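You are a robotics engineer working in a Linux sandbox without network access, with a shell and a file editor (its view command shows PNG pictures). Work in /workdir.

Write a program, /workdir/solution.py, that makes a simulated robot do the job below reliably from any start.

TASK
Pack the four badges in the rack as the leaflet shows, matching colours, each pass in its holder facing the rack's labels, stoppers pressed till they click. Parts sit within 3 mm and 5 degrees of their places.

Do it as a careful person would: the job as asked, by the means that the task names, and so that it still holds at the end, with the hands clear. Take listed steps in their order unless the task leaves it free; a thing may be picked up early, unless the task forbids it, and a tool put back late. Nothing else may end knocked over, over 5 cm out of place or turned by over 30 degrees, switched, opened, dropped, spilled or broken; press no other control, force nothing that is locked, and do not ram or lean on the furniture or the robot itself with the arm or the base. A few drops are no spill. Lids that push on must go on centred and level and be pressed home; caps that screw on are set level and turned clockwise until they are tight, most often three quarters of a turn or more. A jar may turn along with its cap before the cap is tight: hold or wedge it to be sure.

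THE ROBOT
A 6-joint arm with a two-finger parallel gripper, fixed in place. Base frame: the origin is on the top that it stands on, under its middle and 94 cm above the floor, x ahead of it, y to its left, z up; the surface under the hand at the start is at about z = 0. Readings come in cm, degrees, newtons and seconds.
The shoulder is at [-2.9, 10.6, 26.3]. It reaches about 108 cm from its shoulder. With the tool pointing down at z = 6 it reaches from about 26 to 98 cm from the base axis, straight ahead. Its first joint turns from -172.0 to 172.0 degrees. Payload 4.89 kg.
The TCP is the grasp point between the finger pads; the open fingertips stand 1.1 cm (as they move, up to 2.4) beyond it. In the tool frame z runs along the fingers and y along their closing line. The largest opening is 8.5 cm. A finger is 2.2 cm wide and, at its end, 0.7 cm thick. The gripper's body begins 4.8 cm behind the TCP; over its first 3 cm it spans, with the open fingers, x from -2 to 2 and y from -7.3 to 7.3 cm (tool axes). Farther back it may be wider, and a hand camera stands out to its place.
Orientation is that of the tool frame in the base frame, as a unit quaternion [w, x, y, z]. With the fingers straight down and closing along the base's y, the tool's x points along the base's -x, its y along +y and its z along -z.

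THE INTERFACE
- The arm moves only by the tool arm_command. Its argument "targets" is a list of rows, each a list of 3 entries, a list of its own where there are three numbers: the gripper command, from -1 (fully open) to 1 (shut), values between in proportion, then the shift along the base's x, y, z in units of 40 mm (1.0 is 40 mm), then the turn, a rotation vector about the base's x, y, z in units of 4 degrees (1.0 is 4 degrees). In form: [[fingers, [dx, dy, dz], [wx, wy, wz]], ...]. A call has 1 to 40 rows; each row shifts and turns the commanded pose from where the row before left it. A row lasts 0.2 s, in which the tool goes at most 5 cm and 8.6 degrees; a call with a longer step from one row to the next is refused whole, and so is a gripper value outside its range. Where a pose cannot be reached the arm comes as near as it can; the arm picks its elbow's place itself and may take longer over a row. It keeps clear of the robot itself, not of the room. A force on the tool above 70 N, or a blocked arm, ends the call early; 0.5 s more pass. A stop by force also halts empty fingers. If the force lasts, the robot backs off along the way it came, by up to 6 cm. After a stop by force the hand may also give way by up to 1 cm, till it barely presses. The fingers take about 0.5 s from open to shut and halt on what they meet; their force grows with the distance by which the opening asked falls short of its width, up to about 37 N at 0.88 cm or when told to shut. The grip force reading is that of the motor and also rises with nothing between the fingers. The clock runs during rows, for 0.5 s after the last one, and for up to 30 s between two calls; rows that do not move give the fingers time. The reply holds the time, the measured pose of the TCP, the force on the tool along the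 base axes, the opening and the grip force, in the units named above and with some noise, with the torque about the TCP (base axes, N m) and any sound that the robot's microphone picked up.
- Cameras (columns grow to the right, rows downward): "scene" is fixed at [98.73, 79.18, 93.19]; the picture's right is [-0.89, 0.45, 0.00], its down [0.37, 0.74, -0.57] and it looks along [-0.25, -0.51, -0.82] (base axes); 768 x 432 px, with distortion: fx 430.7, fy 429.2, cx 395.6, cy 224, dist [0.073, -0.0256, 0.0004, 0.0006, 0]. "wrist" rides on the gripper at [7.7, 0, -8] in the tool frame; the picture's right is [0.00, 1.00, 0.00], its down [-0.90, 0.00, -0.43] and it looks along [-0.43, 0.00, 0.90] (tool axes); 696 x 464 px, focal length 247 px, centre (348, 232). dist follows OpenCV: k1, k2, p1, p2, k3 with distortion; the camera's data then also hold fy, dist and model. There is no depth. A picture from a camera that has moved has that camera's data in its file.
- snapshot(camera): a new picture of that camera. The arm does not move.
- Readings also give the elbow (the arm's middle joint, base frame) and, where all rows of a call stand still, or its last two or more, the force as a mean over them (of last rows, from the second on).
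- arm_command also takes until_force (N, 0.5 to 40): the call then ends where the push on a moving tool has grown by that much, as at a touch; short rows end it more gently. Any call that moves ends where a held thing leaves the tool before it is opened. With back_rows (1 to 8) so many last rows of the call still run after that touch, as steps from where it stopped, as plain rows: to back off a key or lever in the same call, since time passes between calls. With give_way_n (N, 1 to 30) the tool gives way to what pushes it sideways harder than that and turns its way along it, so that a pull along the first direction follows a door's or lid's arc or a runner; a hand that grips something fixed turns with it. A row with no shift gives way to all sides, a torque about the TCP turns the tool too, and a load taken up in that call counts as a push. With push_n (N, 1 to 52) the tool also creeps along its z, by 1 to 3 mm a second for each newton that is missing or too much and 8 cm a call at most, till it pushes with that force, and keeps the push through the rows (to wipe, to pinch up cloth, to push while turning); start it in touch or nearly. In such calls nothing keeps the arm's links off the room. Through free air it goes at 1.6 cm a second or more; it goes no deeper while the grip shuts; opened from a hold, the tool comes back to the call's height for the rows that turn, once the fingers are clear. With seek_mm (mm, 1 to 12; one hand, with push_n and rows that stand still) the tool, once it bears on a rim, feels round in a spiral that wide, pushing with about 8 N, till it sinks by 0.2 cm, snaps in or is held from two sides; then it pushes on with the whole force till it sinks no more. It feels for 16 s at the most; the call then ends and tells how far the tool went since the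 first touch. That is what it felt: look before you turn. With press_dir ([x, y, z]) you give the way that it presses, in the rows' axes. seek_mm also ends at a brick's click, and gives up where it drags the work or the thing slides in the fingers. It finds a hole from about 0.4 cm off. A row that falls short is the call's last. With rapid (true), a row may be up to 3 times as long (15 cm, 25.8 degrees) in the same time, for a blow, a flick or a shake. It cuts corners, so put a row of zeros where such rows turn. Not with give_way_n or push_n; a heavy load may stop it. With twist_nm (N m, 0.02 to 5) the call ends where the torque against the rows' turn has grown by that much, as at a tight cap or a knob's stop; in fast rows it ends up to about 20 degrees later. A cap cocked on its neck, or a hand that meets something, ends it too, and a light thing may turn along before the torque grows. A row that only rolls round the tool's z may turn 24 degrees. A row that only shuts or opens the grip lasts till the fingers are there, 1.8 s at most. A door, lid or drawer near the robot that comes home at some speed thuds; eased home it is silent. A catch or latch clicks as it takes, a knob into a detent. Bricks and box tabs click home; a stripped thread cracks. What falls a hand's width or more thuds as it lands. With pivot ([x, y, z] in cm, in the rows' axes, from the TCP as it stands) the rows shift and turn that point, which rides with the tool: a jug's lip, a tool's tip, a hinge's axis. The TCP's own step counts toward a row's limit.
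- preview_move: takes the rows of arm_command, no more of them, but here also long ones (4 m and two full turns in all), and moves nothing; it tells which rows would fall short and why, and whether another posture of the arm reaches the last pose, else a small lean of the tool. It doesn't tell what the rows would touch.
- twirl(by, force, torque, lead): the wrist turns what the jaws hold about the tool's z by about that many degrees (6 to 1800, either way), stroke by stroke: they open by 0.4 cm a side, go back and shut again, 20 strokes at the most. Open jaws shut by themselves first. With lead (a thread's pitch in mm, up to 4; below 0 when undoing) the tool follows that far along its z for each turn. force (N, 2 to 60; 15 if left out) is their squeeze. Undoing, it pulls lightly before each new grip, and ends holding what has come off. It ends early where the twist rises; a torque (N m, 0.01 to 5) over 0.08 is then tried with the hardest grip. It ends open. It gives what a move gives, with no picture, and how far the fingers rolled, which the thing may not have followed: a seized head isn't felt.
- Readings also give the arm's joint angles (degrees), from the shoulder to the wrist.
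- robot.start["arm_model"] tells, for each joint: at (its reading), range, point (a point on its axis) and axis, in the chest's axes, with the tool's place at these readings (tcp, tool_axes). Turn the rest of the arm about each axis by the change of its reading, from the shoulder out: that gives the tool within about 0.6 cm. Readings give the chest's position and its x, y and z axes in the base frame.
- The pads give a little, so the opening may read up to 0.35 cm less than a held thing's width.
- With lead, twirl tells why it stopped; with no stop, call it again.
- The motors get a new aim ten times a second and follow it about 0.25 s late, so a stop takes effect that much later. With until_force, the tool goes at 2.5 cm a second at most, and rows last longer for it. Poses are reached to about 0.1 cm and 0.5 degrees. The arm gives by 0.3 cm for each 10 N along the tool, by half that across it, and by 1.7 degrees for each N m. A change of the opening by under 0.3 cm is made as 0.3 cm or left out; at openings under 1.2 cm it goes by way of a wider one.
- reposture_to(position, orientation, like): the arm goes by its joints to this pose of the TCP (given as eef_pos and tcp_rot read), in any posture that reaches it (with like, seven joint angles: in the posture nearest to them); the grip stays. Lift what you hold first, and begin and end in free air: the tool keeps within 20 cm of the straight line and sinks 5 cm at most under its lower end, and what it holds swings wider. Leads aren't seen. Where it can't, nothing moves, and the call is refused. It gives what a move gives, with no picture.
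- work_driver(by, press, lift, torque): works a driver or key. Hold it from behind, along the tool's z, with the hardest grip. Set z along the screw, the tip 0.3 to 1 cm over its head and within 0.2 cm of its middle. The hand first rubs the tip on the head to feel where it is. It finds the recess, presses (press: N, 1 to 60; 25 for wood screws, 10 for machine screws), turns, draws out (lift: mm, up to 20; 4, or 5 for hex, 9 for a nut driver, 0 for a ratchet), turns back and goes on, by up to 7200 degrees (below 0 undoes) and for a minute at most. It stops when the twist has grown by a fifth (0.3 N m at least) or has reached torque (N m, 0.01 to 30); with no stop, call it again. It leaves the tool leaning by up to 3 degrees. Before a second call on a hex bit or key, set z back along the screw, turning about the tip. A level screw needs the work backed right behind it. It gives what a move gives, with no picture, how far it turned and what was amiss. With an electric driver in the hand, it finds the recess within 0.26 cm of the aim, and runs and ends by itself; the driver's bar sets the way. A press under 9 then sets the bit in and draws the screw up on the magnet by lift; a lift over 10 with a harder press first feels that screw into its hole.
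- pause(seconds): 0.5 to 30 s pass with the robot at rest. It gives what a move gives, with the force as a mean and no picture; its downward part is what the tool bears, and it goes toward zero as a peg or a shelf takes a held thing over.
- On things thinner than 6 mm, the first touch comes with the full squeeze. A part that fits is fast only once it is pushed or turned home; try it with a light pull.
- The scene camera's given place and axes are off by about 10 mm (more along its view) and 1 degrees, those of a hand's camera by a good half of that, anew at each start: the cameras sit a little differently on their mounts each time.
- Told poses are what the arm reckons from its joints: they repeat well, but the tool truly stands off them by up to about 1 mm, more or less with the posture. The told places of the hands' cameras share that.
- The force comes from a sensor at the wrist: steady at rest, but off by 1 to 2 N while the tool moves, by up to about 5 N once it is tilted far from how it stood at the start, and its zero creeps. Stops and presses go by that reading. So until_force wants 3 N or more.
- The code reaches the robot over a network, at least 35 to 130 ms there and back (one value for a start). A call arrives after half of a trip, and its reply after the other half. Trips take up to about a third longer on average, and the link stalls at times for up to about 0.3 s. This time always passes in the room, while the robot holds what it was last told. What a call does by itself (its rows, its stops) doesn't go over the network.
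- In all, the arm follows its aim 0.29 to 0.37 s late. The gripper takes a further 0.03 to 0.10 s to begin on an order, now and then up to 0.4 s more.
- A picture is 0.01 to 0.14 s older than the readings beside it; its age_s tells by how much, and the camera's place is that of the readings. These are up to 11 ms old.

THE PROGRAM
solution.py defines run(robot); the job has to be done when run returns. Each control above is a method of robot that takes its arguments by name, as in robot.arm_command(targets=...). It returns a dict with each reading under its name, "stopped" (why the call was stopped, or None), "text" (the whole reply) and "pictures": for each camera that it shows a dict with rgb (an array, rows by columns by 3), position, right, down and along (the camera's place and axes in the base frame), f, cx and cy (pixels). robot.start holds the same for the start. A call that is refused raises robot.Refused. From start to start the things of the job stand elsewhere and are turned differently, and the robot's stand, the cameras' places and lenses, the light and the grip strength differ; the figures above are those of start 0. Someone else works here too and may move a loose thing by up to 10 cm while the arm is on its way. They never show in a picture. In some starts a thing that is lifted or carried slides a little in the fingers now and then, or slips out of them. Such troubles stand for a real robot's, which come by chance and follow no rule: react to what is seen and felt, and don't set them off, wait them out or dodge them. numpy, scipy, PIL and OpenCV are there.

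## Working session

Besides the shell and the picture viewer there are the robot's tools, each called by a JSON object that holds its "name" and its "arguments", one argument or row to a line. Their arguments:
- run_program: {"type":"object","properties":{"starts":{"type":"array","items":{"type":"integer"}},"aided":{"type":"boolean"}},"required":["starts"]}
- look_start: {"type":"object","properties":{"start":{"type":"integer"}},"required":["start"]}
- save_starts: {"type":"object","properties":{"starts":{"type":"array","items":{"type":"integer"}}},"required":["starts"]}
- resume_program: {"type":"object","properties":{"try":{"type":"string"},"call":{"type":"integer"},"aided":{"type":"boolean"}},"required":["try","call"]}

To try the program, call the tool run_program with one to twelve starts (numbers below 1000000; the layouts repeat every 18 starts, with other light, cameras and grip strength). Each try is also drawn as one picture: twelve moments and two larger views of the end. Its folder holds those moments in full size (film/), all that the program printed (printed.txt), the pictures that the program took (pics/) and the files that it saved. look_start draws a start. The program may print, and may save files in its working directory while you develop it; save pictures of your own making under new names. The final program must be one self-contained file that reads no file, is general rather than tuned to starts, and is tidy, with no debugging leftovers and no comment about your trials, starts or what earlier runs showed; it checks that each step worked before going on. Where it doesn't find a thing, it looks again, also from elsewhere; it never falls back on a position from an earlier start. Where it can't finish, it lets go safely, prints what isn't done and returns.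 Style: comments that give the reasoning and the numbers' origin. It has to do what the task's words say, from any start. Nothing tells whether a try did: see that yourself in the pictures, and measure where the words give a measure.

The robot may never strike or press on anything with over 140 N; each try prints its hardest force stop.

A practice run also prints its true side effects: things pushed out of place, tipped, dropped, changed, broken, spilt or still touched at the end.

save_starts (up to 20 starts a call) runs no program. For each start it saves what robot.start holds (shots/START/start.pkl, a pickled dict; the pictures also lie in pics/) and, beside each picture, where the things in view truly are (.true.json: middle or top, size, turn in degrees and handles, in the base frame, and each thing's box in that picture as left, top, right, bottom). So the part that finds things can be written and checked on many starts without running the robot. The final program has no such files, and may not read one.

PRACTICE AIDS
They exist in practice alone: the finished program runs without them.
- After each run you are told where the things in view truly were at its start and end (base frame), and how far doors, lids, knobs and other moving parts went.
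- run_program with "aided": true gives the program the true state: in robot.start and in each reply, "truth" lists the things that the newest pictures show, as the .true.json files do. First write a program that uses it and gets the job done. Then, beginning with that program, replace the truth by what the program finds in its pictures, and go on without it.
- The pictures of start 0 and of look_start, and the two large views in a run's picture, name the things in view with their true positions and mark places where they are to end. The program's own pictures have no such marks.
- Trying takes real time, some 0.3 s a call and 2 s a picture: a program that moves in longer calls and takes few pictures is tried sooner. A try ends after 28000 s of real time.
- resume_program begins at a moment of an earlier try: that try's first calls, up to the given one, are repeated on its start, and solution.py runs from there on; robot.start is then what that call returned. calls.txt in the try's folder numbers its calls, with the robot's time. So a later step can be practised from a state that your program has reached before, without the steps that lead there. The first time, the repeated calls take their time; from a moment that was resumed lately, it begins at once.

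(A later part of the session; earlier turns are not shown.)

```bash
cd /workdir && cat src/g_pack.py
```

```text
# -------------------------------------------------------------------------------- packing

CARRY = 26.5                            # a part's top over its pocket: the tallest clears the sleeves, the camera sees the rack
# Where to try, in cm along and across the pocket, as long as a part lands on a rim.
FEEL = [(0, 0), (0, 0), (0.3, 0), (-0.3, 0), (0, 0.2), (0, -0.2), (0.6, 0), (-0.6, 0), (1.0, 0), (-1.0, 0)]


class Packer:
    def __init__(self, robot):
        self.arm = Arm(robot)
        self.kit = Kit(self.arm)
        self.grasp = None               # the tool's pose in the frame of the thing that it holds
        self.origin = None              # where that thing was taken from

    def pocket(self, k, turned):
        return self.kit.rack @ shift(POCKET_X[k]) @ turn(z=turned)

    def plan(self, kind, pose, name, pockets, most):
        """(grasp, pocket, turn) with the least lean that serves both to take a part and to put it in."""
        room, hold = self.kit.room(name), kind.hold
        heights = (1.2 if kind is SLEEVE else RIM + hold.depth - hold.top, CARRY - hold.top)
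        for pair in itertools.batched(grasps(hold, most), 2):
            options = []
            for grasp in pair:
                way_in = [above(pose @ grasp, z) for z in (0, 2, 4)] + [raised(pose @ grasp, max(hold.top + 2, 6))]
                if room.admits(way_in, hold.opening):
                    roll = inverse(pose @ grasp)[5]
                    for k, turned in itertools.product(pockets, (0,) if kind in MARKS else (0, 180)):
                        tools = [self.pocket(k, turned) @ shift(z=z) @ grasp for z in heights]
                        if self.kit.room(name, k).admits(tools, hold.opening):
                            # The far pockets come first, since the arm would have to lean over the near ones.
                            way = abs(self.arm.joints[5] - roll) + abs(roll - inverse(tools[0])[5])
                            options.append((-reach_of(tools[0]) // 3, way, (grasp, k, turned)))
            if options:
                return min(options, key=lambda option: option[:2])[2]
        return None

    def hover(self, pose, grasp, hold):
        """Brings the open hand just over a grasp and takes a picture there."""
        _TAG[0] = 'hover'  #DBG
        self.arm.grip(hold.opening)
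        self.arm.travel(above(pose @ grasp, hold.depth + 3), self.kit.room())
        return self.arm.look()

    def take(self, pose, grasp, hold, slack):
        """Goes down on a thing and grips it; gives it up again if the width isn't right."""
        arm, tool = self.arm, pose @ grasp
        # Across a sleeve's width the jaws have only 0.1 cm to spare, so they feel their way over it.
        for _ in range(9 if hold.opening - hold.width < 0.5 else 1):
            arm.straight(above(tool, hold.depth + 2.5))
            torque = arm.reply["ft_torque"]
            if arrived := arm.straight(tool, step=0.3, until_force=5) or gap(arm.pose, tool)[0] < 0.2:
                break
            # The twist tells which finger has landed; the hand shifts that way.
            side = np.sign(np.cross(UP, np.subtract(arm.reply["ft_torque"], torque)) @ tool[:3, 1])
            log('! landed', side, arm.pose[2, 3] - tool[2, 3], np.subtract(arm.reply["ft_torque"], torque))  #DBG
            tool = tool @ shift(y=0.08 * side)
        if arrived:
            arm.grip(0)
        if not arrived or abs(arm.opening - hold.width) > min(slack, hold.width * 0.6):
            felt = f"the grip read {arm.opening} cm" if arrived else arm.reply["stopped"]
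            self.let_go(hold)
            raise Lost(felt)
        # The pads line the thing up between them; in their plane it stays as it stood.
        move, spin = step_between(np.eye(4), inv(tool) @ arm.pose)
        self.grasp, arm.held = grasp @ shift(move[0], 0, move[2]) @ turn(y=spin[1]), arm.opening
        self.origin = pose

    def lift(self, kind):
        arm = self.arm
        _TAG[0] = 'gripped ' + kind.name; self.arm.look(); _HELD[:] = kind.name, self.grasp, kind.size[2]; tcheck('gripped', kind.name, self.arm.pose @ inv(self.grasp), kind.size[2])  #DBG
        arm.load = apply(inv(self.grasp), filled([kind.body], 2.5))
        if not arm.rise(max(kind.size[2] + 2, 6), step=1.5):
            raise Trouble(f"stopped while lifting: {arm.reply['stopped']}")

    def let_go(self, hold):
        _HELD[:] = []  #DBG
        self.arm.grip(hold.opening if hold.width > 1 else 1.6)
        self.arm.straight(above(self.arm.aim, hold.depth + 3))

    def bring(self, kind, k, turned):
        """Carries the held part over its pocket, and sees that the rack is still there."""
        def go_over():
            arm.travel(self.pocket(k, turned) @ shift(z=CARRY - height) @ self.grasp, kit.room())

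        arm, kit = self.arm, self.kit
        half_x, half_y, height = kind.size
        moved = np.inf
        for _ in range(4):
            go_over()
            _TAG[0] = 'over pocket'  #DBG
            view, pose = arm.look(), arm.pose @ inv(self.grasp)
            tcheck('carried', kind.name, pose, height)  #DBG
            if kind is SLEEVE and (slid := slid_sleeve(view, pose)) is not None:
                log('! slid in hand', *step_between(pose, slid)); tcheck('carried', kind.name, slid, height)  #DBG
                pose, self.grasp = slid, inv(slid) @ arm.pose
                go_over()
            held = [(pose, [block(0, 0, half_x, half_y + 0.2, -0.5, height)])]
            seen = kit.rack if moved < 1 else confirm(view, RACK, kit.rack, kit.rack_hiders(held))
            if seen is not None:
                kit.rack = seen
                return self.pocket(k, turned)
            moved = kit.study_rack()
        raise Trouble("the rack does not stay in its place")

    def put(self, place, x, y, z, step=0.5, force=6):
        """Moves the held part's foot to a spot in the place's frame, or to a touch; returns the height it got to."""
        self.arm.straight(place @ shift(x, y, z) @ self.grasp, step, until_force=force)
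        log('   foot', (x, y, z), apply(inv(place) @ self.arm.pose @ inv(self.grasp), (0, 0, 0)))  #DBG
        return self.foot()

    def enter(self, place, y, rim, depth, firm=4):
        """Lowers the held part past a rim, feeling round if it lands on it; returns the x that worked."""
        for attempt, (dx, dy) in enumerate(FEEL):
            if self.put(place, dx, y + dy, rim + 2.0) > rim + 2.5:
                raise Trouble("something is in the way over the pocket")
            foot = self.put(place, dx, y + dy, rim - depth, 0.15, force=4)
            if rim - depth + 0.15 <= foot < rim - 0.15:     # in the rim's chamfer, which will centre it
                foot = self.put(place, dx, y + dy, rim - depth - 0.3, 0.15, force=firm)
            if foot < rim - depth + 0.15:
                return dx
            self.arm.rise(1.2)
            if attempt == 0:
                self.gauge(place, rim)
        raise Trouble("the part would not go in")

    def gauge(self, place, rim):
        """Sets the held part down on the rim's front wall, to feel how far it has slid in the fingers."""
        self.put(place, 0, 0.9, rim + 2.0)
        foot = self.put(place, 0, 0.9, rim - 0.4, 0.15, force=4)
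        log('! gauge', foot - rim)  #DBG
        if foot > rim + 0.1:
            self.grasp = raised(self.grasp, foot - rim)
        self.arm.rise(1.0)

    def insert_sleeve(self, place):
        x = self.enter(place, 0, 4.0, 1.0, firm=15)
        if not 0.9 < self.put(place, x / 2, 0, 0.4, 0.2, force=12) < 2.5:
            raise Trouble("the sleeve did not come down on its pocket's floor")

    def insert_bundle(self, place):
        # The gripped plate lies 0.1 behind the bundle's middle.
        x = self.enter(place, -0.1, RIM, 1.0)
        foot = RIM + 0.25 + BUNDLE.hold.depth - BUNDLE.hold.top
        if self.put(place, x, -0.1, foot, 0.4, force=5) > foot + 0.3:
            raise Trouble("the bundle stuck in its sleeve")

    def insert_pass(self, place):
        """The holder's slot is 0.18 wide and the holder has 0.25 of play, so the slot can't be aimed
        at.  The pass goes down in front of the holder's plate, backs up to it and follows it in."""
        self.enter(place, 0.45, RIM, 2.0)
        for x in (0, 0.25, -0.25, 0.5, -0.5, 0.8, -0.8):
            self.put(place, x, 0.3, 10.6)
            self.put(place, x, -0.18, 10.6, 0.2)
            if self.put(place, x, -0.18, 8.6, 0.12, force=3.5) < 8.8:
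                break
            self.put(place, x, -0.18, 10.6)
        else:
            raise Trouble("the pass did not find its holder's slot")
        foot = RIM + 0.25 + PASS.hold.depth - PASS.hold.top
        self.put(place, x, 0.05, 8.3, 0.2, force=3.5)
        if self.put(place, x, 0.05, foot, 0.25, force=3.5) > foot + 0.3:
            raise Trouble("the pass stuck in its holder")
        # The holder may have landed 0.35 off the middle.  The pass, with 0.14 of play in it, shoves it back.
        for x in (0.12, -0.12, 0):
            self.put(place, x, 0.05, foot, 0.1, force=3.5)

    def insert_stopper(self, place):
        """Returns whether it clicked; that takes about 20 N."""
        self.enter(place, 0, RIM, 0.35, firm=10)
        self.arm.rise(-2.0, 0.12, until_force=28)
        return bool(self.arm.reply.get("heard"))

    def press(self, opening, height, force):
        """Lowers the empty fingertips to a height, or until they press with a force; returns how low they got."""
        def tips():
            return apply(arm.pose, [(x, 0, finger_tip(opening)) for x in (-1.1, 1.1)])[:, 2].min()

        arm = self.arm
        arm.grip(opening)
        start = arm.aim
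        arm.rise(height - tips(), 0.25, until_force=force)
        reached = tips()
        log('   pressed', reached, arm.reply.get('heard'))  #DBG
        arm.straight(start)
        return reached

    def foot(self):
        """The height of the held part's foot, or of where it would be."""
        return (self.arm.pose @ inv(self.grasp))[2, 3]

    def insert(self, kind, k, turned):
        """Gets the held part into its place at pocket k; returns whether something clicked."""
        method = (self.insert_sleeve, self.insert_bundle, self.insert_pass, self.insert_stopper)[STEPS.index(kind)]
        for tries_left in (2, 1, 0):
            place = self.bring(kind, k, turned)
            try:
                return method(place)
            except Lost:
                # From so low a part can only have fallen into its place.
                if self.foot() > {SLEEVE: 3.5, PASS: 9.0}.get(kind, RIM - 0.2):
                    raise
                return False
            except Trouble as trouble:
                log('! insert', trouble)  #DBG
                self.arm.rise(CARRY - kind.size[2] - self.foot(), step=1)
                if not tries_left:
                    raise
                self.kit.study_rack()

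    def install(self, kind, k, turned):
        """Puts the held part in at pocket k, lets go of it, and feels that it has gone all the way down."""
        clicked = self.insert(kind, k, turned)
        self.let_go(kind.hold)
        # Half open, the fingertips bear on a sleeve's walls; shut, they fit between them.
        opening, top, force = {SLEEVE: (1.2, RIM, 12), STOPPER: (0, RIM + 1.1, 30)}.get(kind, (0, RIM, 6))
        for tries_left in () if clicked else (1, 0):
            reached = self.press(opening, top - 0.3 - force / 30, force)
            if kind not in MARKS and reached < top - 0.45:
                raise Lost(f"the {kind.name} was not felt in its place")
            if reached < top + 0.3:
                break
            if not tries_left:
                raise Stuck(f"a {kind.name} stands too high in its place")
        self.kit.packed[k] += 1
        _TAG[0] = 'placed ' + kind.name; self.arm.look(); tcheck(f'placed {bool(clicked)}', kind.name, self.pocket(k, turned) @ shift(z={SLEEVE: 1.2, BUNDLE: 1.5, PASS: 1.9, STOPPER: 12.2}[kind]), kind.size[2])  #DBG

    def pack_from(self, kind):
        """Takes one more part from its stand to the rack."""
        kit, stand = self.kit, self.kit.stands[kind]
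        if not stand.studied:
            kit.study(kind)
        open_pockets = [k for k in range(4) if kit.packed[k] == STEPS.index(kind)]

        def plan(slot, most):
            pockets = [k for k in open_pockets if stand.parts[slot][0] in (None, kit.labels[k])]
            return self.plan(kind, stand.part(slot), (kind, slot), pockets, most)

        slots = sorted(stand.parts, key=lambda slot: reach_of(stand.part(slot)))
        slot, chosen = next(((slot, found) for slot in slots if (found := plan(slot, 30))), (None, None))
        if not chosen:
            if len(slots) < 4 and any(self.pull_nearer(stand, lambda: all(plan(slot, most) for slot in slots[::-1]))
                                      for most in (20, 30)):
                return
            slot, chosen = next(((slot, found) for slot in slots if (found := plan(slot, 55))), (None, None))
        if not chosen:
            raise Trouble(f"no {kind.name} is within reach")
        grasp, k, turned = chosen
        log('== take', kind.name, slot, stand.parts[slot], 'pocket', k, 'lean', np.degrees(np.arccos(-grasp[2, 2])))  #DBG
        stray = Stray(kind, stand.parts[slot][0])
        try:
            self.take_at(stand, inv(stand.pose) @ stand.part(slot), grasp, kind.hold, 0.12)
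            del stand.parts[slot]
            self.lift(kind)
            self.install(kind, k, turned)
        except Lost:
            stand.parts.pop(slot, None)
            self.look_for(stray)
            raise

    def look_for(self, stray):
        """Finds a part that the hand has just lost or set down."""
        _HELD[:] = []; log('! lost', self.arm.pose[:3, 3], [(t['name'][:12], t['centre'], t['tilt']) for t in _TRUTH[0] or [] if t['tilt'] > 4])  #DBG
        spot = self.arm.pose[:3, 3]
        self.arm.rise(np.clip(22 - spot[2], 0, 8))
        if stray not in self.kit.strays:
            self.kit.strays.append(stray)
        self.kit.track_down(stray, spot)

    def pack_stray(self, stray):
        """Takes a fallen part to the rack, or first stands it up.  Returns False if no grip serves."""
        kit, kind, stray.fresh = self.kit, stray.kind, False
        pockets = [k for k in range(4) if kit.packed[k] == STEPS.index(kind) and stray.colour in (None, kit.labels[k])]

        def plan(pose):
            return self.plan(kind, pose, stray, pockets, 55)

        chosen = plan(stray.pose)
        if not chosen:
            return self.stand_up(stray, plan)
        grasp, k, turned = chosen
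        log('== take stray', kind.name, 'pocket', k, 'lean', np.degrees(np.arccos(-grasp[2, 2])))  #DBG
        try:
            self.take_stray(stray, grasp, kind.hold, 0.12)
            self.install(kind, k, turned)
        except Lost:
            self.look_for(stray)
            raise
        return True

    def take_stray(self, stray, grasp, hold, slack):
< truncated lines 294-331 >
...se
        berths = self.berths(stray, plan)
        room = self.kit.room(stray)
        berth, pick = next(moves(berths), (None, None))
        if not pick:
            onward = [grip for grip in grips if any(serves(place, *grip) for place in berths)]
            log('! onward', len(berths), len(onward))  #DBG
            beds = (bed for bed in self.beds(stray) if any(serves(bed, *grip) for grip in onward))
            berth, pick = next(moves(beds), (None, None))
        if not pick:
            return False
        log('== stand up', stray.kind.name, berth[:3, 3], berth[2, 2], 'grasp', pick[0][:3, 3], 'lean', np.degrees(np.arccos(-pick[0][2, 2])))  #DBG
        try:
            self.take_stray(stray, *pick, 0.5)
            self.set_down(berth)
            _TAG[0] = 'set down'; self.arm.look(); tcheck('set', stray.kind.name, self.arm.pose @ inv(self.grasp), stray.kind.size[2])  #DBG
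            self.let_go(pick[1])
            stray.pose = berth
        except Lost as loss:
            print("Setback:", loss)
        self.look_for(stray)
        return True

    def set_down(self, berth):
        """Lowers the held part to a touch; if it lands on a gap's wall, it tries to either side."""
        arm = self.arm
        arm.travel(raised(berth @ self.grasp, 5), self.kit.room())
        for aside in (0, 0.4, -0.4, 0.8, -0.8):
            tool = berth @ shift(y=aside) @ self.grasp
            arm.straight(raised(tool, 3))
            arm.straight(raised(tool, -0.4), step=0.3, until_force=4)
            log('! set down', aside, arm.pose[2, 3] - tool[2, 3])  #DBG
            if arm.pose[2, 3] < tool[2, 3] + 1:
                return
            arm.rise(1)

    def take_at(self, stand, where, grasp, hold, slack):
        """Takes a part of a stand, at a pose in the stand's frame, having seen that the stand is still there."""
        view = self.hover(stand.pose @ where, grasp, hold)
        seen = confirm(view, stand.kind.stand, stand.pose, self.kit.stand_hiders(stand))
        if seen is not None:
            stand.pose = seen
        elif self.kit.study(stand.kind) > 1:
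            raise Trouble(f"the stand of the {stand.kind.name}s has been moved")
        else:
            self.hover(stand.pose @ where, grasp, hold)
        if hold is stand.kind.hold: tcheck('to take', stand.kind.name, stand.pose @ where, stand.kind.size[2])  #DBG
        self.take(stand.pose @ where, grasp, hold, slack)

    def pull_nearer(self, stand, good):
        """Slides a stand the shortest free way to where good() holds.  Returns whether it did."""
        start = stand.pose
        inward = np.degrees(np.arctan2(*(SHOULDER - start[:3, 3])[1::-1]))
        moves = itertools.product(range(2, 19, 2), range(-60, 61, 20), range(-75, 76, 15))
        for length, bearing, spin in sorted(moves, key=lambda m: m[0] + abs(m[1]) / 60 + abs(m[2]) / 8):
            goal = shift(*apply(turn(z=inward + bearing), (length, 0, 0))) @ start @ turn(z=spin)
            if self.slides_freely(stand, goal):
                stand.pose = goal
                fine = good()
                stand.pose = start
                if fine and self.slide(stand, goal):
                    stand.home = start if stand.home is None else stand.home
                    return True
        return False

    def slides_freely(self, stand, goal):
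        kind = stand.kind
        room = self.kit.room(kind, *((kind, slot) for slot in stand.parts))
        rim = filled([block(0, 0, *kind.base, 1.5, 1.5)], 1.5)
        gaps = [room.distance(apply(between(stand.pose, goal, t), rim)).min() for t in np.linspace(0, 1, 9)]
        return min(gaps) > min(1.0, gaps[0] - 0.1) and self.kit.on_table(apply(goal, corners_of(*block(0, 0, 3, 3, 0, 0))))

    def slide(self, stand, goal):
        """Slides a stand by an empty slot's wall.  Returns False if there is no such grip."""
        kind, start = stand.kind, stand.pose
        rooms = []
        for stand.pose in (goal, between(start, goal, 0.5), start):
            rooms.append((stand.pose, self.kit.room(kind)))
        for grasp, (x, y) in itertools.product(grasps(kind.handle, 50), set(kind.slots) - set(stand.parts)):
            grasp = shift(x, y + np.sign(y) * kind.handle_offset) @ grasp
            if (all(room.admits([pose @ grasp, raised(pose @ grasp, 4.5)], kind.handle.opening) for pose, room in rooms)
                    and abs(inverse(start @ grasp)[5] - inverse(goal @ grasp)[5]) < 120):
                break
        else:
            return False
        log('== slide', kind.name, xyy(inv(start) @ goal), (x, y), 'lean', np.degrees(np.arccos(-grasp[2, 2])))  #DBG
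        self.take_at(stand, np.eye(4), grasp, kind.handle, 0.3)
        rows = 1 + int(max(np.divide(gap(stand.pose, goal), (0.5, 2))))
        self.arm.follow([between(stand.pose, goal, (k + 1) / rows) @ self.grasp for k in range(rows)], until_force=12)
        reached = self.arm.pose @ inv(self.grasp)
        stand.pose = flat(*reached[:2, 3], yaw_of(reached))
        log('! slid', xyy(inv(goal) @ reached), self.arm.reply['stopped'] and 'stopped')  #DBG
        self.arm.grip(kind.handle.opening)
        self.let_go(kind.handle)
        return True

    def pack_stopper(self):
        """Takes one more stopper to the rack; the farthest pocket, which is the hardest to serve, has first pick."""
        kit = self.kit
        if not kit.stoppers:
            kit.seek_stoppers()
        pockets = sorted((k for k in range(4) if kit.packed[k] == 3), key=lambda k: -reach_of(self.pocket(k, 0)))
        plans = ((n, self.plan(STOPPER, pose, (STOPPER, n), [k], most))
                 for k in pockets for most in (0, 10, 20, 35) for n, pose in enumerate(kit.stoppers))
        n, chosen = next((plan for plan in plans if plan[1]), (0, None))
        if not chosen:
            return self.fetch_stopper(n, pockets[0])
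        grasp, k, turned = chosen
        log('== take stopper', xyy(kit.stoppers[n]), 'pocket', k, 'lean', np.degrees(np.arccos(-grasp[2, 2])))  #DBG
        self.take_stopper(n, grasp, STOPPER.hold, 0.12)
        try:
            self.install(STOPPER, k, turned)
        except Lost:
            below = flat(*self.arm.pose[:2, 3], 0)
            kit.spot_stoppers(kit.look_over(below), below, 22)
            raise

    @contextlib.contextmanager
    def at_stopper(self, n, grasp, hold):
        """Hovers over a stopper and gives its exact pose; if the work on it fails, looks where it went."""
        kit = self.kit
        view = self.hover(kit.stoppers[n], grasp, hold)
        pose = kit.stoppers.pop(n)
        fit = locate([view], STOPPER_HEAD, pose, 1.5, 10, lambda _: kit.hiders(), wooden=False)
        log('stopper check', xyy(inv(pose) @ fit.pose), fit.support)  #DBG
        try:
            if fit.support < FOUND:
                raise Trouble("a stopper is not where it was")
            tcheck('to take', 'stopper', fit.pose, 1.7)  #DBG
            yield fit.pose
        except Trouble:
            if not self.arm.held:
                kit.spot_stoppers(kit.look_over(pose), pose, 14)
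            raise

    def take_stopper(self, n, grasp, hold, slack):
        with self.at_stopper(n, grasp, hold) as pose:
            self.take(pose, grasp, hold, slack)
            self.lift(STOPPER)

    def roomiest(self, n, options, spare):
        """Of (cost, grasp, hold) for a stopper, the (grasp, hold) that best keeps the arm clear; or None."""
        pose, room, merits = self.kit.stoppers[n], self.kit.room((STOPPER, n)), []
        for cost, grasp, hold in options:
            if room.admits([pose @ grasp, raised(pose @ grasp, 6)], hold.opening, spare):
                merits.append((min(room.clearance(inverse(pose @ grasp), hold.opening), 0.75) - cost, (grasp, hold)))
        log('roomiest', len(merits), max([m[0] for m in merits], default=0))  #DBG
        return max(merits, key=lambda merit: merit[0], default=(0, None))[1]

    def drag_stopper(self, n):
        """Draws a stopper that no grip reaches nearer, with the shut fingertips pressing on its near end."""
        arm, kit, pose = self.arm, self.kit, self.kit.stoppers[n]
        end = min((shift(x, 0, STOPPER.hold.top) for x in (-3.9, 3.9)), key=lambda end: reach_of(pose @ end))
        inward = (SHOULDER - apply(pose @ end, (0, 0, 0))) * (1, 1, 0)
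        outward = np.degrees(np.arctan2(-inward[1], -inward[0])) - yaw_of(pose)
        hold = Hold(STOPPER.hold.top, 0, 0, 0)
        # The hand leans away from the robot, so the lower finger's outer edge is what touches.
        touches = [(abs(skew) / 400, end @ turn(z=outward + skew) @ turn(y=-lean) @ turn(z=90 * side) @ DOWN
                    @ shift(0, -0.7 * side, -finger_tip(0)), hold)
                   for skew in range(-30, 31, 10) for lean in range(20, 56, 5) for side in (-1, 1)]
        spare = -0.25                   # as a last resort, it uses up what the arm's model has in hand
        grasp, _ = self.roomiest(n, touches, spare) or (None, None)
        stroke = shift(*inward * 2 / np.linalg.norm(inward))    # the fingertips slide too: it follows by 0.4 cm
        if grasp is None or not kit.room((STOPPER, n)).admits([stroke @ pose @ grasp], 0, spare):
            raise Trouble("a stopper lies out of reach")
        log('== drag stopper', xyy(pose), 'lean', np.degrees(np.arccos(-grasp[2, 2])))  #DBG
        with self.at_stopper(n, grasp, hold) as pose:
            arm.straight(raised(pose @ grasp, 1))
            if not arm.straight(raised(pose @ grasp, -0.5), step=0.1, until_force=4):
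                arm.straight(stroke @ arm.aim, step=0.3, until_force=15)
            arm.rise(4)
        kit.spot_stoppers(kit.look_over(pose), pose, 10)

    def fetch_stopper(self, n, k):
        """Takes a stopper that lies far off or hemmed in by any grip, and lays it where pocket k can be served."""
        kit, pose, room = self.kit, self.kit.stoppers[n], self.kit.room((STOPPER, n))
        # Farther off its middle than 2 cm, a skew grip would squeeze it out of the fingers.
        chosen = self.roomiest(n, (
            (abs(skew) / 400 + abs(x) / 40 + (1 + grasp[2, 2]) / 3, shift(x) @ turn(z=skew) @ grasp,
             STOPPER.hold._replace(opening=4.0 + abs(skew) / 13))
            for x in (0, -2, 2) for skew in range(-30, 31, 15) for grasp in grasps(STOPPER.hold, 55)), 0.05)
        if not chosen:
            return self.drag_stopper(n)
        grasp, hold = chosen
        for goal in kit.free_places(pose, 6, 4, (STOPPER, n)):
            if (room.admits([goal @ grasp, raised(goal @ grasp, 6)], hold.opening, 0.5)
                    and room.admits([raised(goal, z) @ next(grasps(STOPPER.hold, 0)) for z in (1.5, 12)], 8.5, 1.5)
                    and self.plan(STOPPER, goal, (STOPPER, n), [k], 35)):
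                break
        else:
            raise Trouble("there is no free place to lay a stopper")
        log('== fetch stopper', xyy(pose), 'to', xyy(goal), xyy(grasp), 'lean', np.degrees(np.arccos(-grasp[2, 2])))  #DBG
        self.take_stopper(n, grasp, hold, 1.2)
        self.arm.travel(raised(goal @ self.grasp, 5), kit.room())
        self.put(goal, 0, 0, -0.2, 0.3, force=4)
        self.let_go(hold)
        kit.spot_stoppers(kit.look_over(goal), goal, 8)

    def restore(self, stand):
        """Slides an emptied stand back to where it was pulled from."""
        if not self.slide(stand, stand.home):
            print(f"Not done: the stand of the {stand.kind.name}s could not be put back.")
        elif gap(stand.pose, stand.home)[0] > 2:
            raise Trouble("a stand stopped short of its place")
        stand.home = None

    def advance(self):
        kit, kind = self.kit, STEPS[min(self.kit.packed)]
        if not kit.explored:
            return kit.explore()
        away = [stand for stand in kit.stands.values() if stand.home is not None and not stand.parts]
        if self.arm.blocked:            # only the leaflet is tall enough for that: it may have been moved
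            self.arm.blocked = False
            kit.find_leaflet(kit.survey())
        if any(stray.fresh and self.pack_stray(stray) for stray in list(kit.strays)):
            return
        if kit.strays and not kit.stands[kind].parts:
            # With its neighbours gone, a part may be easier to see and to grip.
            stray = min(kit.strays, key=lambda stray: stray.searches)
            stray.searches += 1
            if stray.searches > 2:
                raise Stuck(f"a {kind.name} has fallen where it can't be found or gripped")
            kit.track_down(stray, stray.spot)
        elif away:
            self.restore(away[0])
        elif kind is STOPPER:
            self.pack_stopper()
        else:
            self.pack_from(kind)

    def pack(self):
        effort = collections.Counter()  # spent on each part: a setback counts three times as much as a step
        while min(self.kit.packed) < 4:
            effort[sum(self.kit.packed)] += 1
            try:
                self.advance()
            except Trouble as trouble:
                _HELD[:] = []; log('! setback', trouble); _TAG[0] = 'setback'; self.arm.look(); log('! truth', [(t['name'][:12], t['centre'], t['tilt']) for t in _TRUTH[0] or [] if t['tilt'] > 4])  #DBG
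                if self.arm.held:
                    raise
                effort[sum(self.kit.packed)] += 2
                print("Setback:", trouble)
            if max(effort.values()) > 18:
                raise Stuck("too many tries at one part")

    def withdraw(self):
        """Sets down what the hand still holds where it came from, and takes the hand clear."""
        arm = self.arm
        with contextlib.suppress(Trouble):
            if arm.held:
                arm.travel(raised(self.origin @ self.grasp, 14), self.kit.room())
                self.put(self.origin, 0, 0, 0, 0.3, force=4)
                self.let_go(SLEEVE.hold)
        with contextlib.suppress(Trouble):
            high = perch(arm.pose, 30)
            if high is not None:
                arm.travel(forward(high)[0], self.kit.room())

    def report(self):
        for k, done in enumerate(self.kit.packed):
            if done < 4:
                print(f"Not done: badge {k + 1} of 4 lacks its", ", ".join(kind.name for kind in STEPS[done:]))
        if min(self.kit.packed) == 4:
            print("All four badges are packed.")


def run(robot):
    packer = Packer(robot)
    _P[0] = packer  #DBG
    try:
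        packer.pack()
    except (Trouble, Stuck) as trouble:
        log('TROUBLE', trouble)  #DBG
        _TAG[0] = 'trouble'; packer.arm.look(); log('! truth', [(t['name'][:12], t['centre'], t['tilt']) for t in _TRUTH[0] or [] if t['tilt'] > 4])  #DBG
        print("Stopped:", trouble)
    packer.withdraw()
    packer.report()
    _TAG[0] = 'end'; packer.kit.rack is None or packer.kit.look_at(packer.kit.rack[:3, 3], yaw_of(packer.kit.rack) - 90, 12, 42, span=32 * packer.kit.rack[:3, 0]); log('cpu', time.process_time())  #DBG
```

```bash
cd /workdir && sed -n 290,335p src/g_pack.py; cat src/d_reach.py src/e_arm.py
```

```text
            raise
        return True

    def take_stray(self, stray, grasp, hold, slack):
        self.hover(stray.pose, grasp, hold)
        self.take(stray.pose, grasp, hold, slack)
        self.kit.strays.remove(stray)
        self.lift(stray.kind)

    def berths(self, stray, plan):
        """Places to stand a fallen part up in, from which plan(pose) finds a grip on its top."""
        kit = self.kit
        if stray.kind is SLEEVE:
            return list(filter(plan, itertools.islice(kit.handy_places(stray, 5, 2), 64)))
        # A flat part stands in the gap between two slots of the sleeves' empty stand, and leans either way.
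        kit.study(SLEEVE)
        gaps = [kit.stands[SLEEVE].pose @ shift(0, y, 1.0) @ turn(z=side) for y in (0, -3.8, 3.8) for side in (-90, 90)]
        ways = [(place, [lean for lean in (-20, 20) if plan(place @ turn(x=lean))]) for place in gaps]
        # Where only one way will do, it is set down with a bias to that side.
        return [place @ turn(x=0.3 * sum(leans)) for count in (2, 1) for place, leans in ways if len(leans) == count]

    def beds(self, stray):
        """Places to lay a fallen part down in the open: on either face, and a sleeve on either side too."""
        half_x, half_y, height = stray.kind.size
        rests = {SLEEVE: (0, 180, 90, 270), BUNDLE: (0, 180), PASS: ()}[stray.kind]
        for place, rest in itertools.product(itertools.islice(self.kit.handy_places(stray, 6, 7), 240), rests):
            yield place @ shift(0, height / 2, half_x if rest % 180 else half_y) @ turn(x=90) @ turn(z=rest)

    def stand_up(self, stray, plan):
        """Stands a fallen part up; if no grip serves for that, lays it where one does.  Returns whether it could."""
        def serves(pose, grasp, hold):
            tool = pose @ grasp
            return room.admits([tool, above(tool, 2), above(tool, 4.5), raised(tool, 9)], hold.opening, 0.05)

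        def moves(places):
            return ((place, pick) for place in places for pick in picks if serves(place, *pick))

        room, grips = self.kit.room(stray), list(grasps_fallen(stray.kind))
        picks = [grip for grip in grips if serves(stray.pose, *grip)]
        log('! picks', len(picks))  #DBG
        if not picks:
            return False
        berths = self.berths(stray, plan)
        room = self.kit.room(stray)
        berth, pick = next(moves(berths), (None, None))
        if not pick:

# ------------------------------------------------------------------------------- reaching

# The arm's build, read off robot.start["arm_model"]: where its first two axes cross, its
# links' lengths and the ranges of its six joints, each less a few degrees.
SHOULDER = np.array([6.0, 0.0, 26.3])
UPPER_ARM, FOREARM, WRIST_SIDE, WRIST_OUT, HAND = 42.5, 39.2, 13.4, 10.0, 24.2
JOINT_RANGES = np.array([(-168, 168), (-93, 110), (8, 162), (-64, 271), (15, 165), (-174, 174)])


def reach_of(pose):
    return np.linalg.norm(pose[:3, 3] - SHOULDER)


def azimuth_of(pose):
    return np.degrees(np.arctan2(pose[1, 3], pose[0, 3] - SHOULDER[0]))


def cross(a, b):
    return np.array([a[1] * b[2] - a[2] * b[1], a[2] * b[0] - a[0] * b[2], a[0] * b[1] - a[1] * b[0]])


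def forward(joints):
    """The tool's pose at these joint angles, and the links as (from, to, radius)."""
    base, shoulder, elbow, pitch, swing, roll = np.radians(joints)
    out = np.array([np.cos(base), np.sin(base), 0])
    side = cross(UP, out)
    bend = SHOULDER + UPPER_ARM * (out * np.sin(shoulder) + UP * np.cos(shoulder))
    wrist = bend + FOREARM * (out * np.sin(shoulder + elbow) + UP * np.cos(shoulder + elbow))
    link = out * np.cos(shoulder + elbow - pitch) - UP * np.sin(shoulder + elbow - pitch)
    z = side * np.cos(swing) + cross(side, link) * np.sin(swing)
    x = -link * np.cos(roll) + cross(link, z) * np.sin(roll)
    knuckle = wrist + WRIST_SIDE * side + WRIST_OUT * link
    tool = shift(*knuckle + HAND * z)
    tool[:3, :3] = np.c_[x, cross(z, x), z]
    return tool, [(SHOULDER + 13.8 * side, bend + 13.8 * side, 4.5), (bend + 2 * side, bend + 15 * side, 5.8),
                  (bend, wrist, 3.9), (wrist - 1.3 * side, wrist + WRIST_SIDE * side, 4.0),
                  (knuckle - 12 * link, knuckle, 4.0), (knuckle - 2 * z, knuckle + 13.5 * z, 4.0)]


def inverse(tool):
    """The joint angles for a tool pose, elbow up as at the start; None if it is out of reach."""
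    x, z = tool[:3, 0], tool[:3, 2]
    knuckle = tool[:3, 3] - HAND * z - SHOULDER
    radius = np.hypot(*knuckle[:2])
    if radius < WRIST_SIDE + 3:
        return None
    base = np.arctan2(knuckle[1], knuckle[0]) - np.arcsin(WRIST_SIDE / radius)
    out = np.array([np.cos(base), np.sin(base), 0])
    side = cross(UP, out)
    link = cross(z, side) / max(np.linalg.norm(cross(z, side)), 1e-9)
    a, b = (knuckle - WRIST_OUT * link) @ out, (knuckle - WRIST_OUT * link)[2]
    elbow = np.arccos(np.clip((a * a + b * b - UPPER_ARM ** 2 - FOREARM ** 2) / (2 * UPPER_ARM * FOREARM), -1, 1))
    shoulder = np.arctan2(a, b) - np.arctan2(FOREARM * np.sin(elbow), UPPER_ARM + FOREARM * np.cos(elbow))
    joints = np.degrees([base, shoulder, elbow, shoulder + elbow - np.arctan2(-link[2], link @ out),
                         np.arccos(z @ side), np.arctan2(x @ cross(link, z), -x @ link)])
    return joints if ((joints > JOINT_RANGES[:, 0]) & (joints < JOINT_RANGES[:, 1])).all() else None


@functools.lru_cache(maxsize=None)
def hand_balls(opening):
    """The gripper and its camera as balls (x, y, z, radius) in the tool frame."""
    points = filled(hand_blocks(opening), 2.2)
    radius = np.where(points[:, 2] > -2.5, 0.0, 0.4)    # nothing to spare at the fingertips
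    return np.vstack([np.c_[points, radius], [8.5, 0, -9.5, 3.8], [5.0, 0, -11.0, 3.5]])


# The robot's own plate and the mast on it, measured in pictures, and the table.
FIXTURES = [(np.eye(4), [block(0, -4, 15.5, 19, 0, 10.3), block(-9, -16, 5, 5, 0, 120),
                         block(0, 0, 300, 300, -9, 0)])]


class Room:
    """What the arm has to keep clear of, as (pose, blocks)."""

    def __init__(self, things):
        things = [(inv(pose), b) for pose, blocks in [*FIXTURES, *things] for b in blocks]
        self.turns = np.array([back[:3, :3].T for back, _ in things])
        self.middles = np.array([np.mean(b, 0) - back[:3, 3] for back, b in things])[:, None]
        self.halves = np.array([np.subtract(b[1], b[0]) / 2 for _, b in things])[:, None]

    def distance(self, points):
        """How far each point is from the nearest thing; below 0 inside it."""
        outside = np.abs(points @ self.turns - self.middles) - self.halves
        return (np.linalg.norm(np.maximum(outside, 0), axis=2) + np.minimum(outside.max(2), 0)).min(0)

    def clearance(self, joints, opening, load=()):
        """The least distance from the arm, and from the points of its load, to anything."""
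        tool, links = forward(joints)
        hand = np.vstack([hand_balls(opening), np.c_[np.reshape(load, (-1, 3)), np.zeros(len(load))]])
        points, radii = [apply(tool, hand[:, :3])], [hand[:, 3]]
        column = np.linalg.norm(points[0] - points[0].clip([*SHOULDER[:2], 0], SHOULDER), axis=1) - 8
        for a, b, radius in links:
            points.append(np.linspace(a, b, 2 + int(np.linalg.norm(b - a) / 2.5)))
            radii.append(np.full(len(points[-1]), radius))
        return min((self.distance(np.vstack(points)) - np.concatenate(radii)).min(), (column - radii[0]).min())

    def swings(self, bases, spare=0.3):
        """Whether the shoulder's housing stays clear while the first joint turns through these angles.

        It sticks out 22 cm to the arm's left, at the height of the leaflet's top.
        """
        angles = np.radians(np.linspace(min(bases), max(bases), 2 + int(np.ptp(bases) / 3)) + 90)
        return self.distance(SHOULDER + 15.8 * np.c_[np.cos(angles), np.sin(angles), 0 * angles]).min() > 6 + spare

    def admits(self, tools, opening, spare=0.3):
        """Whether the arm reaches all these tool poses, touching nothing, with travel left for corrections."""
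        joints = [inverse(tool) for tool in tools]
        if any(q is None for q in joints):
            return False
        travel_left = np.minimum(joints - JOINT_RANGES[:, 0], JOINT_RANGES[:, 1] - joints)
        return ((travel_left > (4, 4, 9, 4, 10, 4)).all() and np.ptp(joints, axis=0)[5] < 150
                and all(self.clearance(q, opening) > spare for q in joints) and self.swings([q[0] for q in joints]))


def grasps(hold, most):
    """Tool poses, in the thing's frame, for a grip on its top edge; the upright ones first.

    A grip on the faces leaves the hand free to lean in their plane, which adds up to 14 cm of reach.
    """
    for lean in sorted(range(-most, most + 1, 5), key=abs):
        corner = 1.1 * abs(np.sin(np.radians(lean)))    # a leaning fingertip's corner goes lower
        for flip in (0, 180):
            yield (shift(z=hold.top - hold.depth + corner) @ turn(y=lean) @ turn(z=flip) @ DOWN
                   @ shift(z=-finger_tip(hold.width)))


def grasps_fallen(kind):
    """(tool pose in the part's frame, hold) for a fallen part, the handiest first: on its faces from
    a side edge, or across its width from a face.  The hand leans from the part's top by 40 degrees or more."""
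    leans = sorted(range(40, 141, 10), key=lambda lean: abs(lean - 58))
    ways = [(kind.hold, 90, kind.size[0] - kind.hold.depth)]
    if kind in ACROSS:
        ways.append((ACROSS[kind], 0, ACROSS[kind].top - ACROSS[kind].depth))
    for (hold, bearing, tips), share, lean in itertools.product(ways, (0.74, 0.9, 0.42, 0.16), leans):
        corner = 1.1 * abs(np.cos(np.radians(lean)))
        for side, flip in itertools.product((0, 180), repeat=2):
            yield (turn(z=bearing + side) @ shift(0, tips + corner, share * kind.size[2]) @ turn(x=-lean)
                   @ turn(z=90 + flip) @ DOWN @ shift(z=-finger_tip(hold.width))), hold

# --------------------------------------------------------------------------------- moving

def perch(tool, height):
    """The joints for this tool pose raised to a height, and drawn in if that is out of reach."""
    inward = np.r_[SHOULDER[:2] - tool[:2, 3], 0]
    for share in (0, 0.03, 0.06, 0.1, 0.15, 0.2, 0.3, -0.2, -0.5):
        joints = inverse(shift(*inward * share) @ raised(tool, max(height - tool[2, 3], 0)))
        if joints is not None:
            return joints
    return None


def glide(start, goal):
    """Joint angles from start to goal, so close together that each step fits in one row."""
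    probes = [forward(q)[0] for q in np.linspace(start, goal, 7)]
    rows = 6 * max(max(np.divide(gap(a, b), (4.0, 7.5))) for a, b in zip(probes, probes[1:]))
    return list(np.linspace(start, goal, 2 + int(rows))[1:])


class Arm:
    """The robot's moves and pictures, and its newest readings."""

    def __init__(self, robot):
        self.robot, self.reply, self.mount = robot, robot.start, Mount(robot.start)
        self.fingers, self.aim = -1.0, self.pose    # as commanded; each row counts from the aim
        self.held = 0.0                 # the width of what it holds
        self.load = ()                  # points all through that, in the tool frame
        self.blocked = False            # whether one of its links has met something

    @property
    def pose(self):
        w, x, y, z = self.reply["tcp_rot"]
        return pose_of(self.reply["eef_pos"], Rotation.from_quat([x, y, z, w]).as_matrix().T)

    @property
    def joints(self):
        return np.delete(self.reply["joint angles"], 2)     # the third reading is a dummy

    @property
    def opening(self):
        return self.reply["width"]

    def follow(self, poses, rest=1, **options):
        """One row to each pose and some at rest.  Returns whether nothing stopped the arm."""
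        rows = []
        for pose in poses:
            # The robot rounds each row to 0.01 cm; unless the aim does too, the errors add up.
            move, spin = (part.round(2) for part in step_between(self.aim, pose))
            rows.append([self.fingers, (move / 4).tolist(), (spin / 4).tolist()])
            self.aim = shift(*self.aim[:3, 3] + move) @ turn(*spin) @ shift(*-self.aim[:3, 3]) @ self.aim
        rows += [[self.fingers, [0, 0, 0], [0, 0, 0]]] * rest
        for first in range(0, len(rows), 40):
            try:
                self.reply = self.robot.arm_command(targets=rows[first:first + 40], **options)
            except self.robot.Refused as refusal:
                self.aim = self.pose
                raise Trouble(f"a move was refused: {refusal}") from refusal
            log('cmd', len(rows), options, self.reply); in_hand(self)  #DBG
            if self.reply["stopped"]:
                self.aim = self.pose
                self.blocked |= "blocked" in self.reply["stopped"]
            if self.held and (self.opening < self.held / 2 or "left the tool" in (self.reply["stopped"] or "")):
                self.held, self.load = 0.0, ()
                raise Lost("a part slipped out of the fingers")
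            if self.reply["stopped"]:
                return False
        log('      lag', *step_between(self.aim, self.pose))  #DBG
        if gap(self.aim, self.pose)[0] > 1.5:
            self.aim = self.pose
            raise Trouble("the arm fell short of its aim")
        # A third of what is left over is a steady offset between the aim and the arm; the rest is scatter.
        self.aim = between(self.aim, self.pose, 0.33)
        return True

    def straight(self, target, step=2.0, **options):
        start = self.aim
        rows = 1 + int(max(np.divide(gap(start, target), (step, 3 * step))))
        if self.follow([between(start, target, (k + 1) / rows) for k in range(rows)], **options):
            return True
        if "on the row's line" in self.reply["stopped"]:    # a touch leaves the aim abreast of the tool
            way = step_between(start, target)[0]
            self.aim = between(start, target, step_between(start, self.pose)[0] @ way / (way @ way))
        return False

    def rise(self, height, step=2.0, **options):
        return self.straight(raised(self.aim, height), step, **options)

    def route(self, target, room):
        """Joint angles to the target: the direct way if it is clear, else over the top of things."""
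        opening, load = np.ceil(self.opening * 2) / 2, self.load
        start, goal = self.joints, inverse(target)
        if goal is None:
            return None
        # The lagging arm cuts corners, so the way keeps 2 cm clear unless its ends have less.
        spare = min(2.0, *(room.clearance(q, opening, load) - 0.2 for q in (start, goal)))
        for height in (0, 22, 30, 38, 46, 56):
            stops = [start, *([perch(self.pose, height), perch(target, height)] if height else []), goal]
            if all(q is not None for q in stops):
                way = [q for a, b in zip(stops, stops[1:]) for q in glide(a, b)]
                halves = [(a + b) / 2 for a, b in zip([start, *way], way)]
                if all(room.clearance(q, opening, load) > spare for q in way + halves):
                    return way
        return None

    def travel(self, target, room):
        way = self.route(target, room)
        if way is None:
            raise Trouble("no clear way for the arm")
        if not self.follow([forward(q)[0] for q in way[:-1]] + [target], rest=2):
            raise Trouble(f"stopped on the way: {self.reply['stopped']}")

    def grip(self, opening):
        self.fingers, self.held, self.load = float(np.clip(1 - opening / 4.25, -1, 1)), 0.0, ()
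        self.follow([], rest=2)

    def look(self):
        shot = self.robot.snapshot(camera="wrist")  #DBG
        return keep(View(shot["pictures"]["wrist"], self.opening, self.mount), shot)  #DBG
        return View(self.robot.snapshot(camera="wrist")["pictures"]["wrist"], self.opening, self.mount)
```

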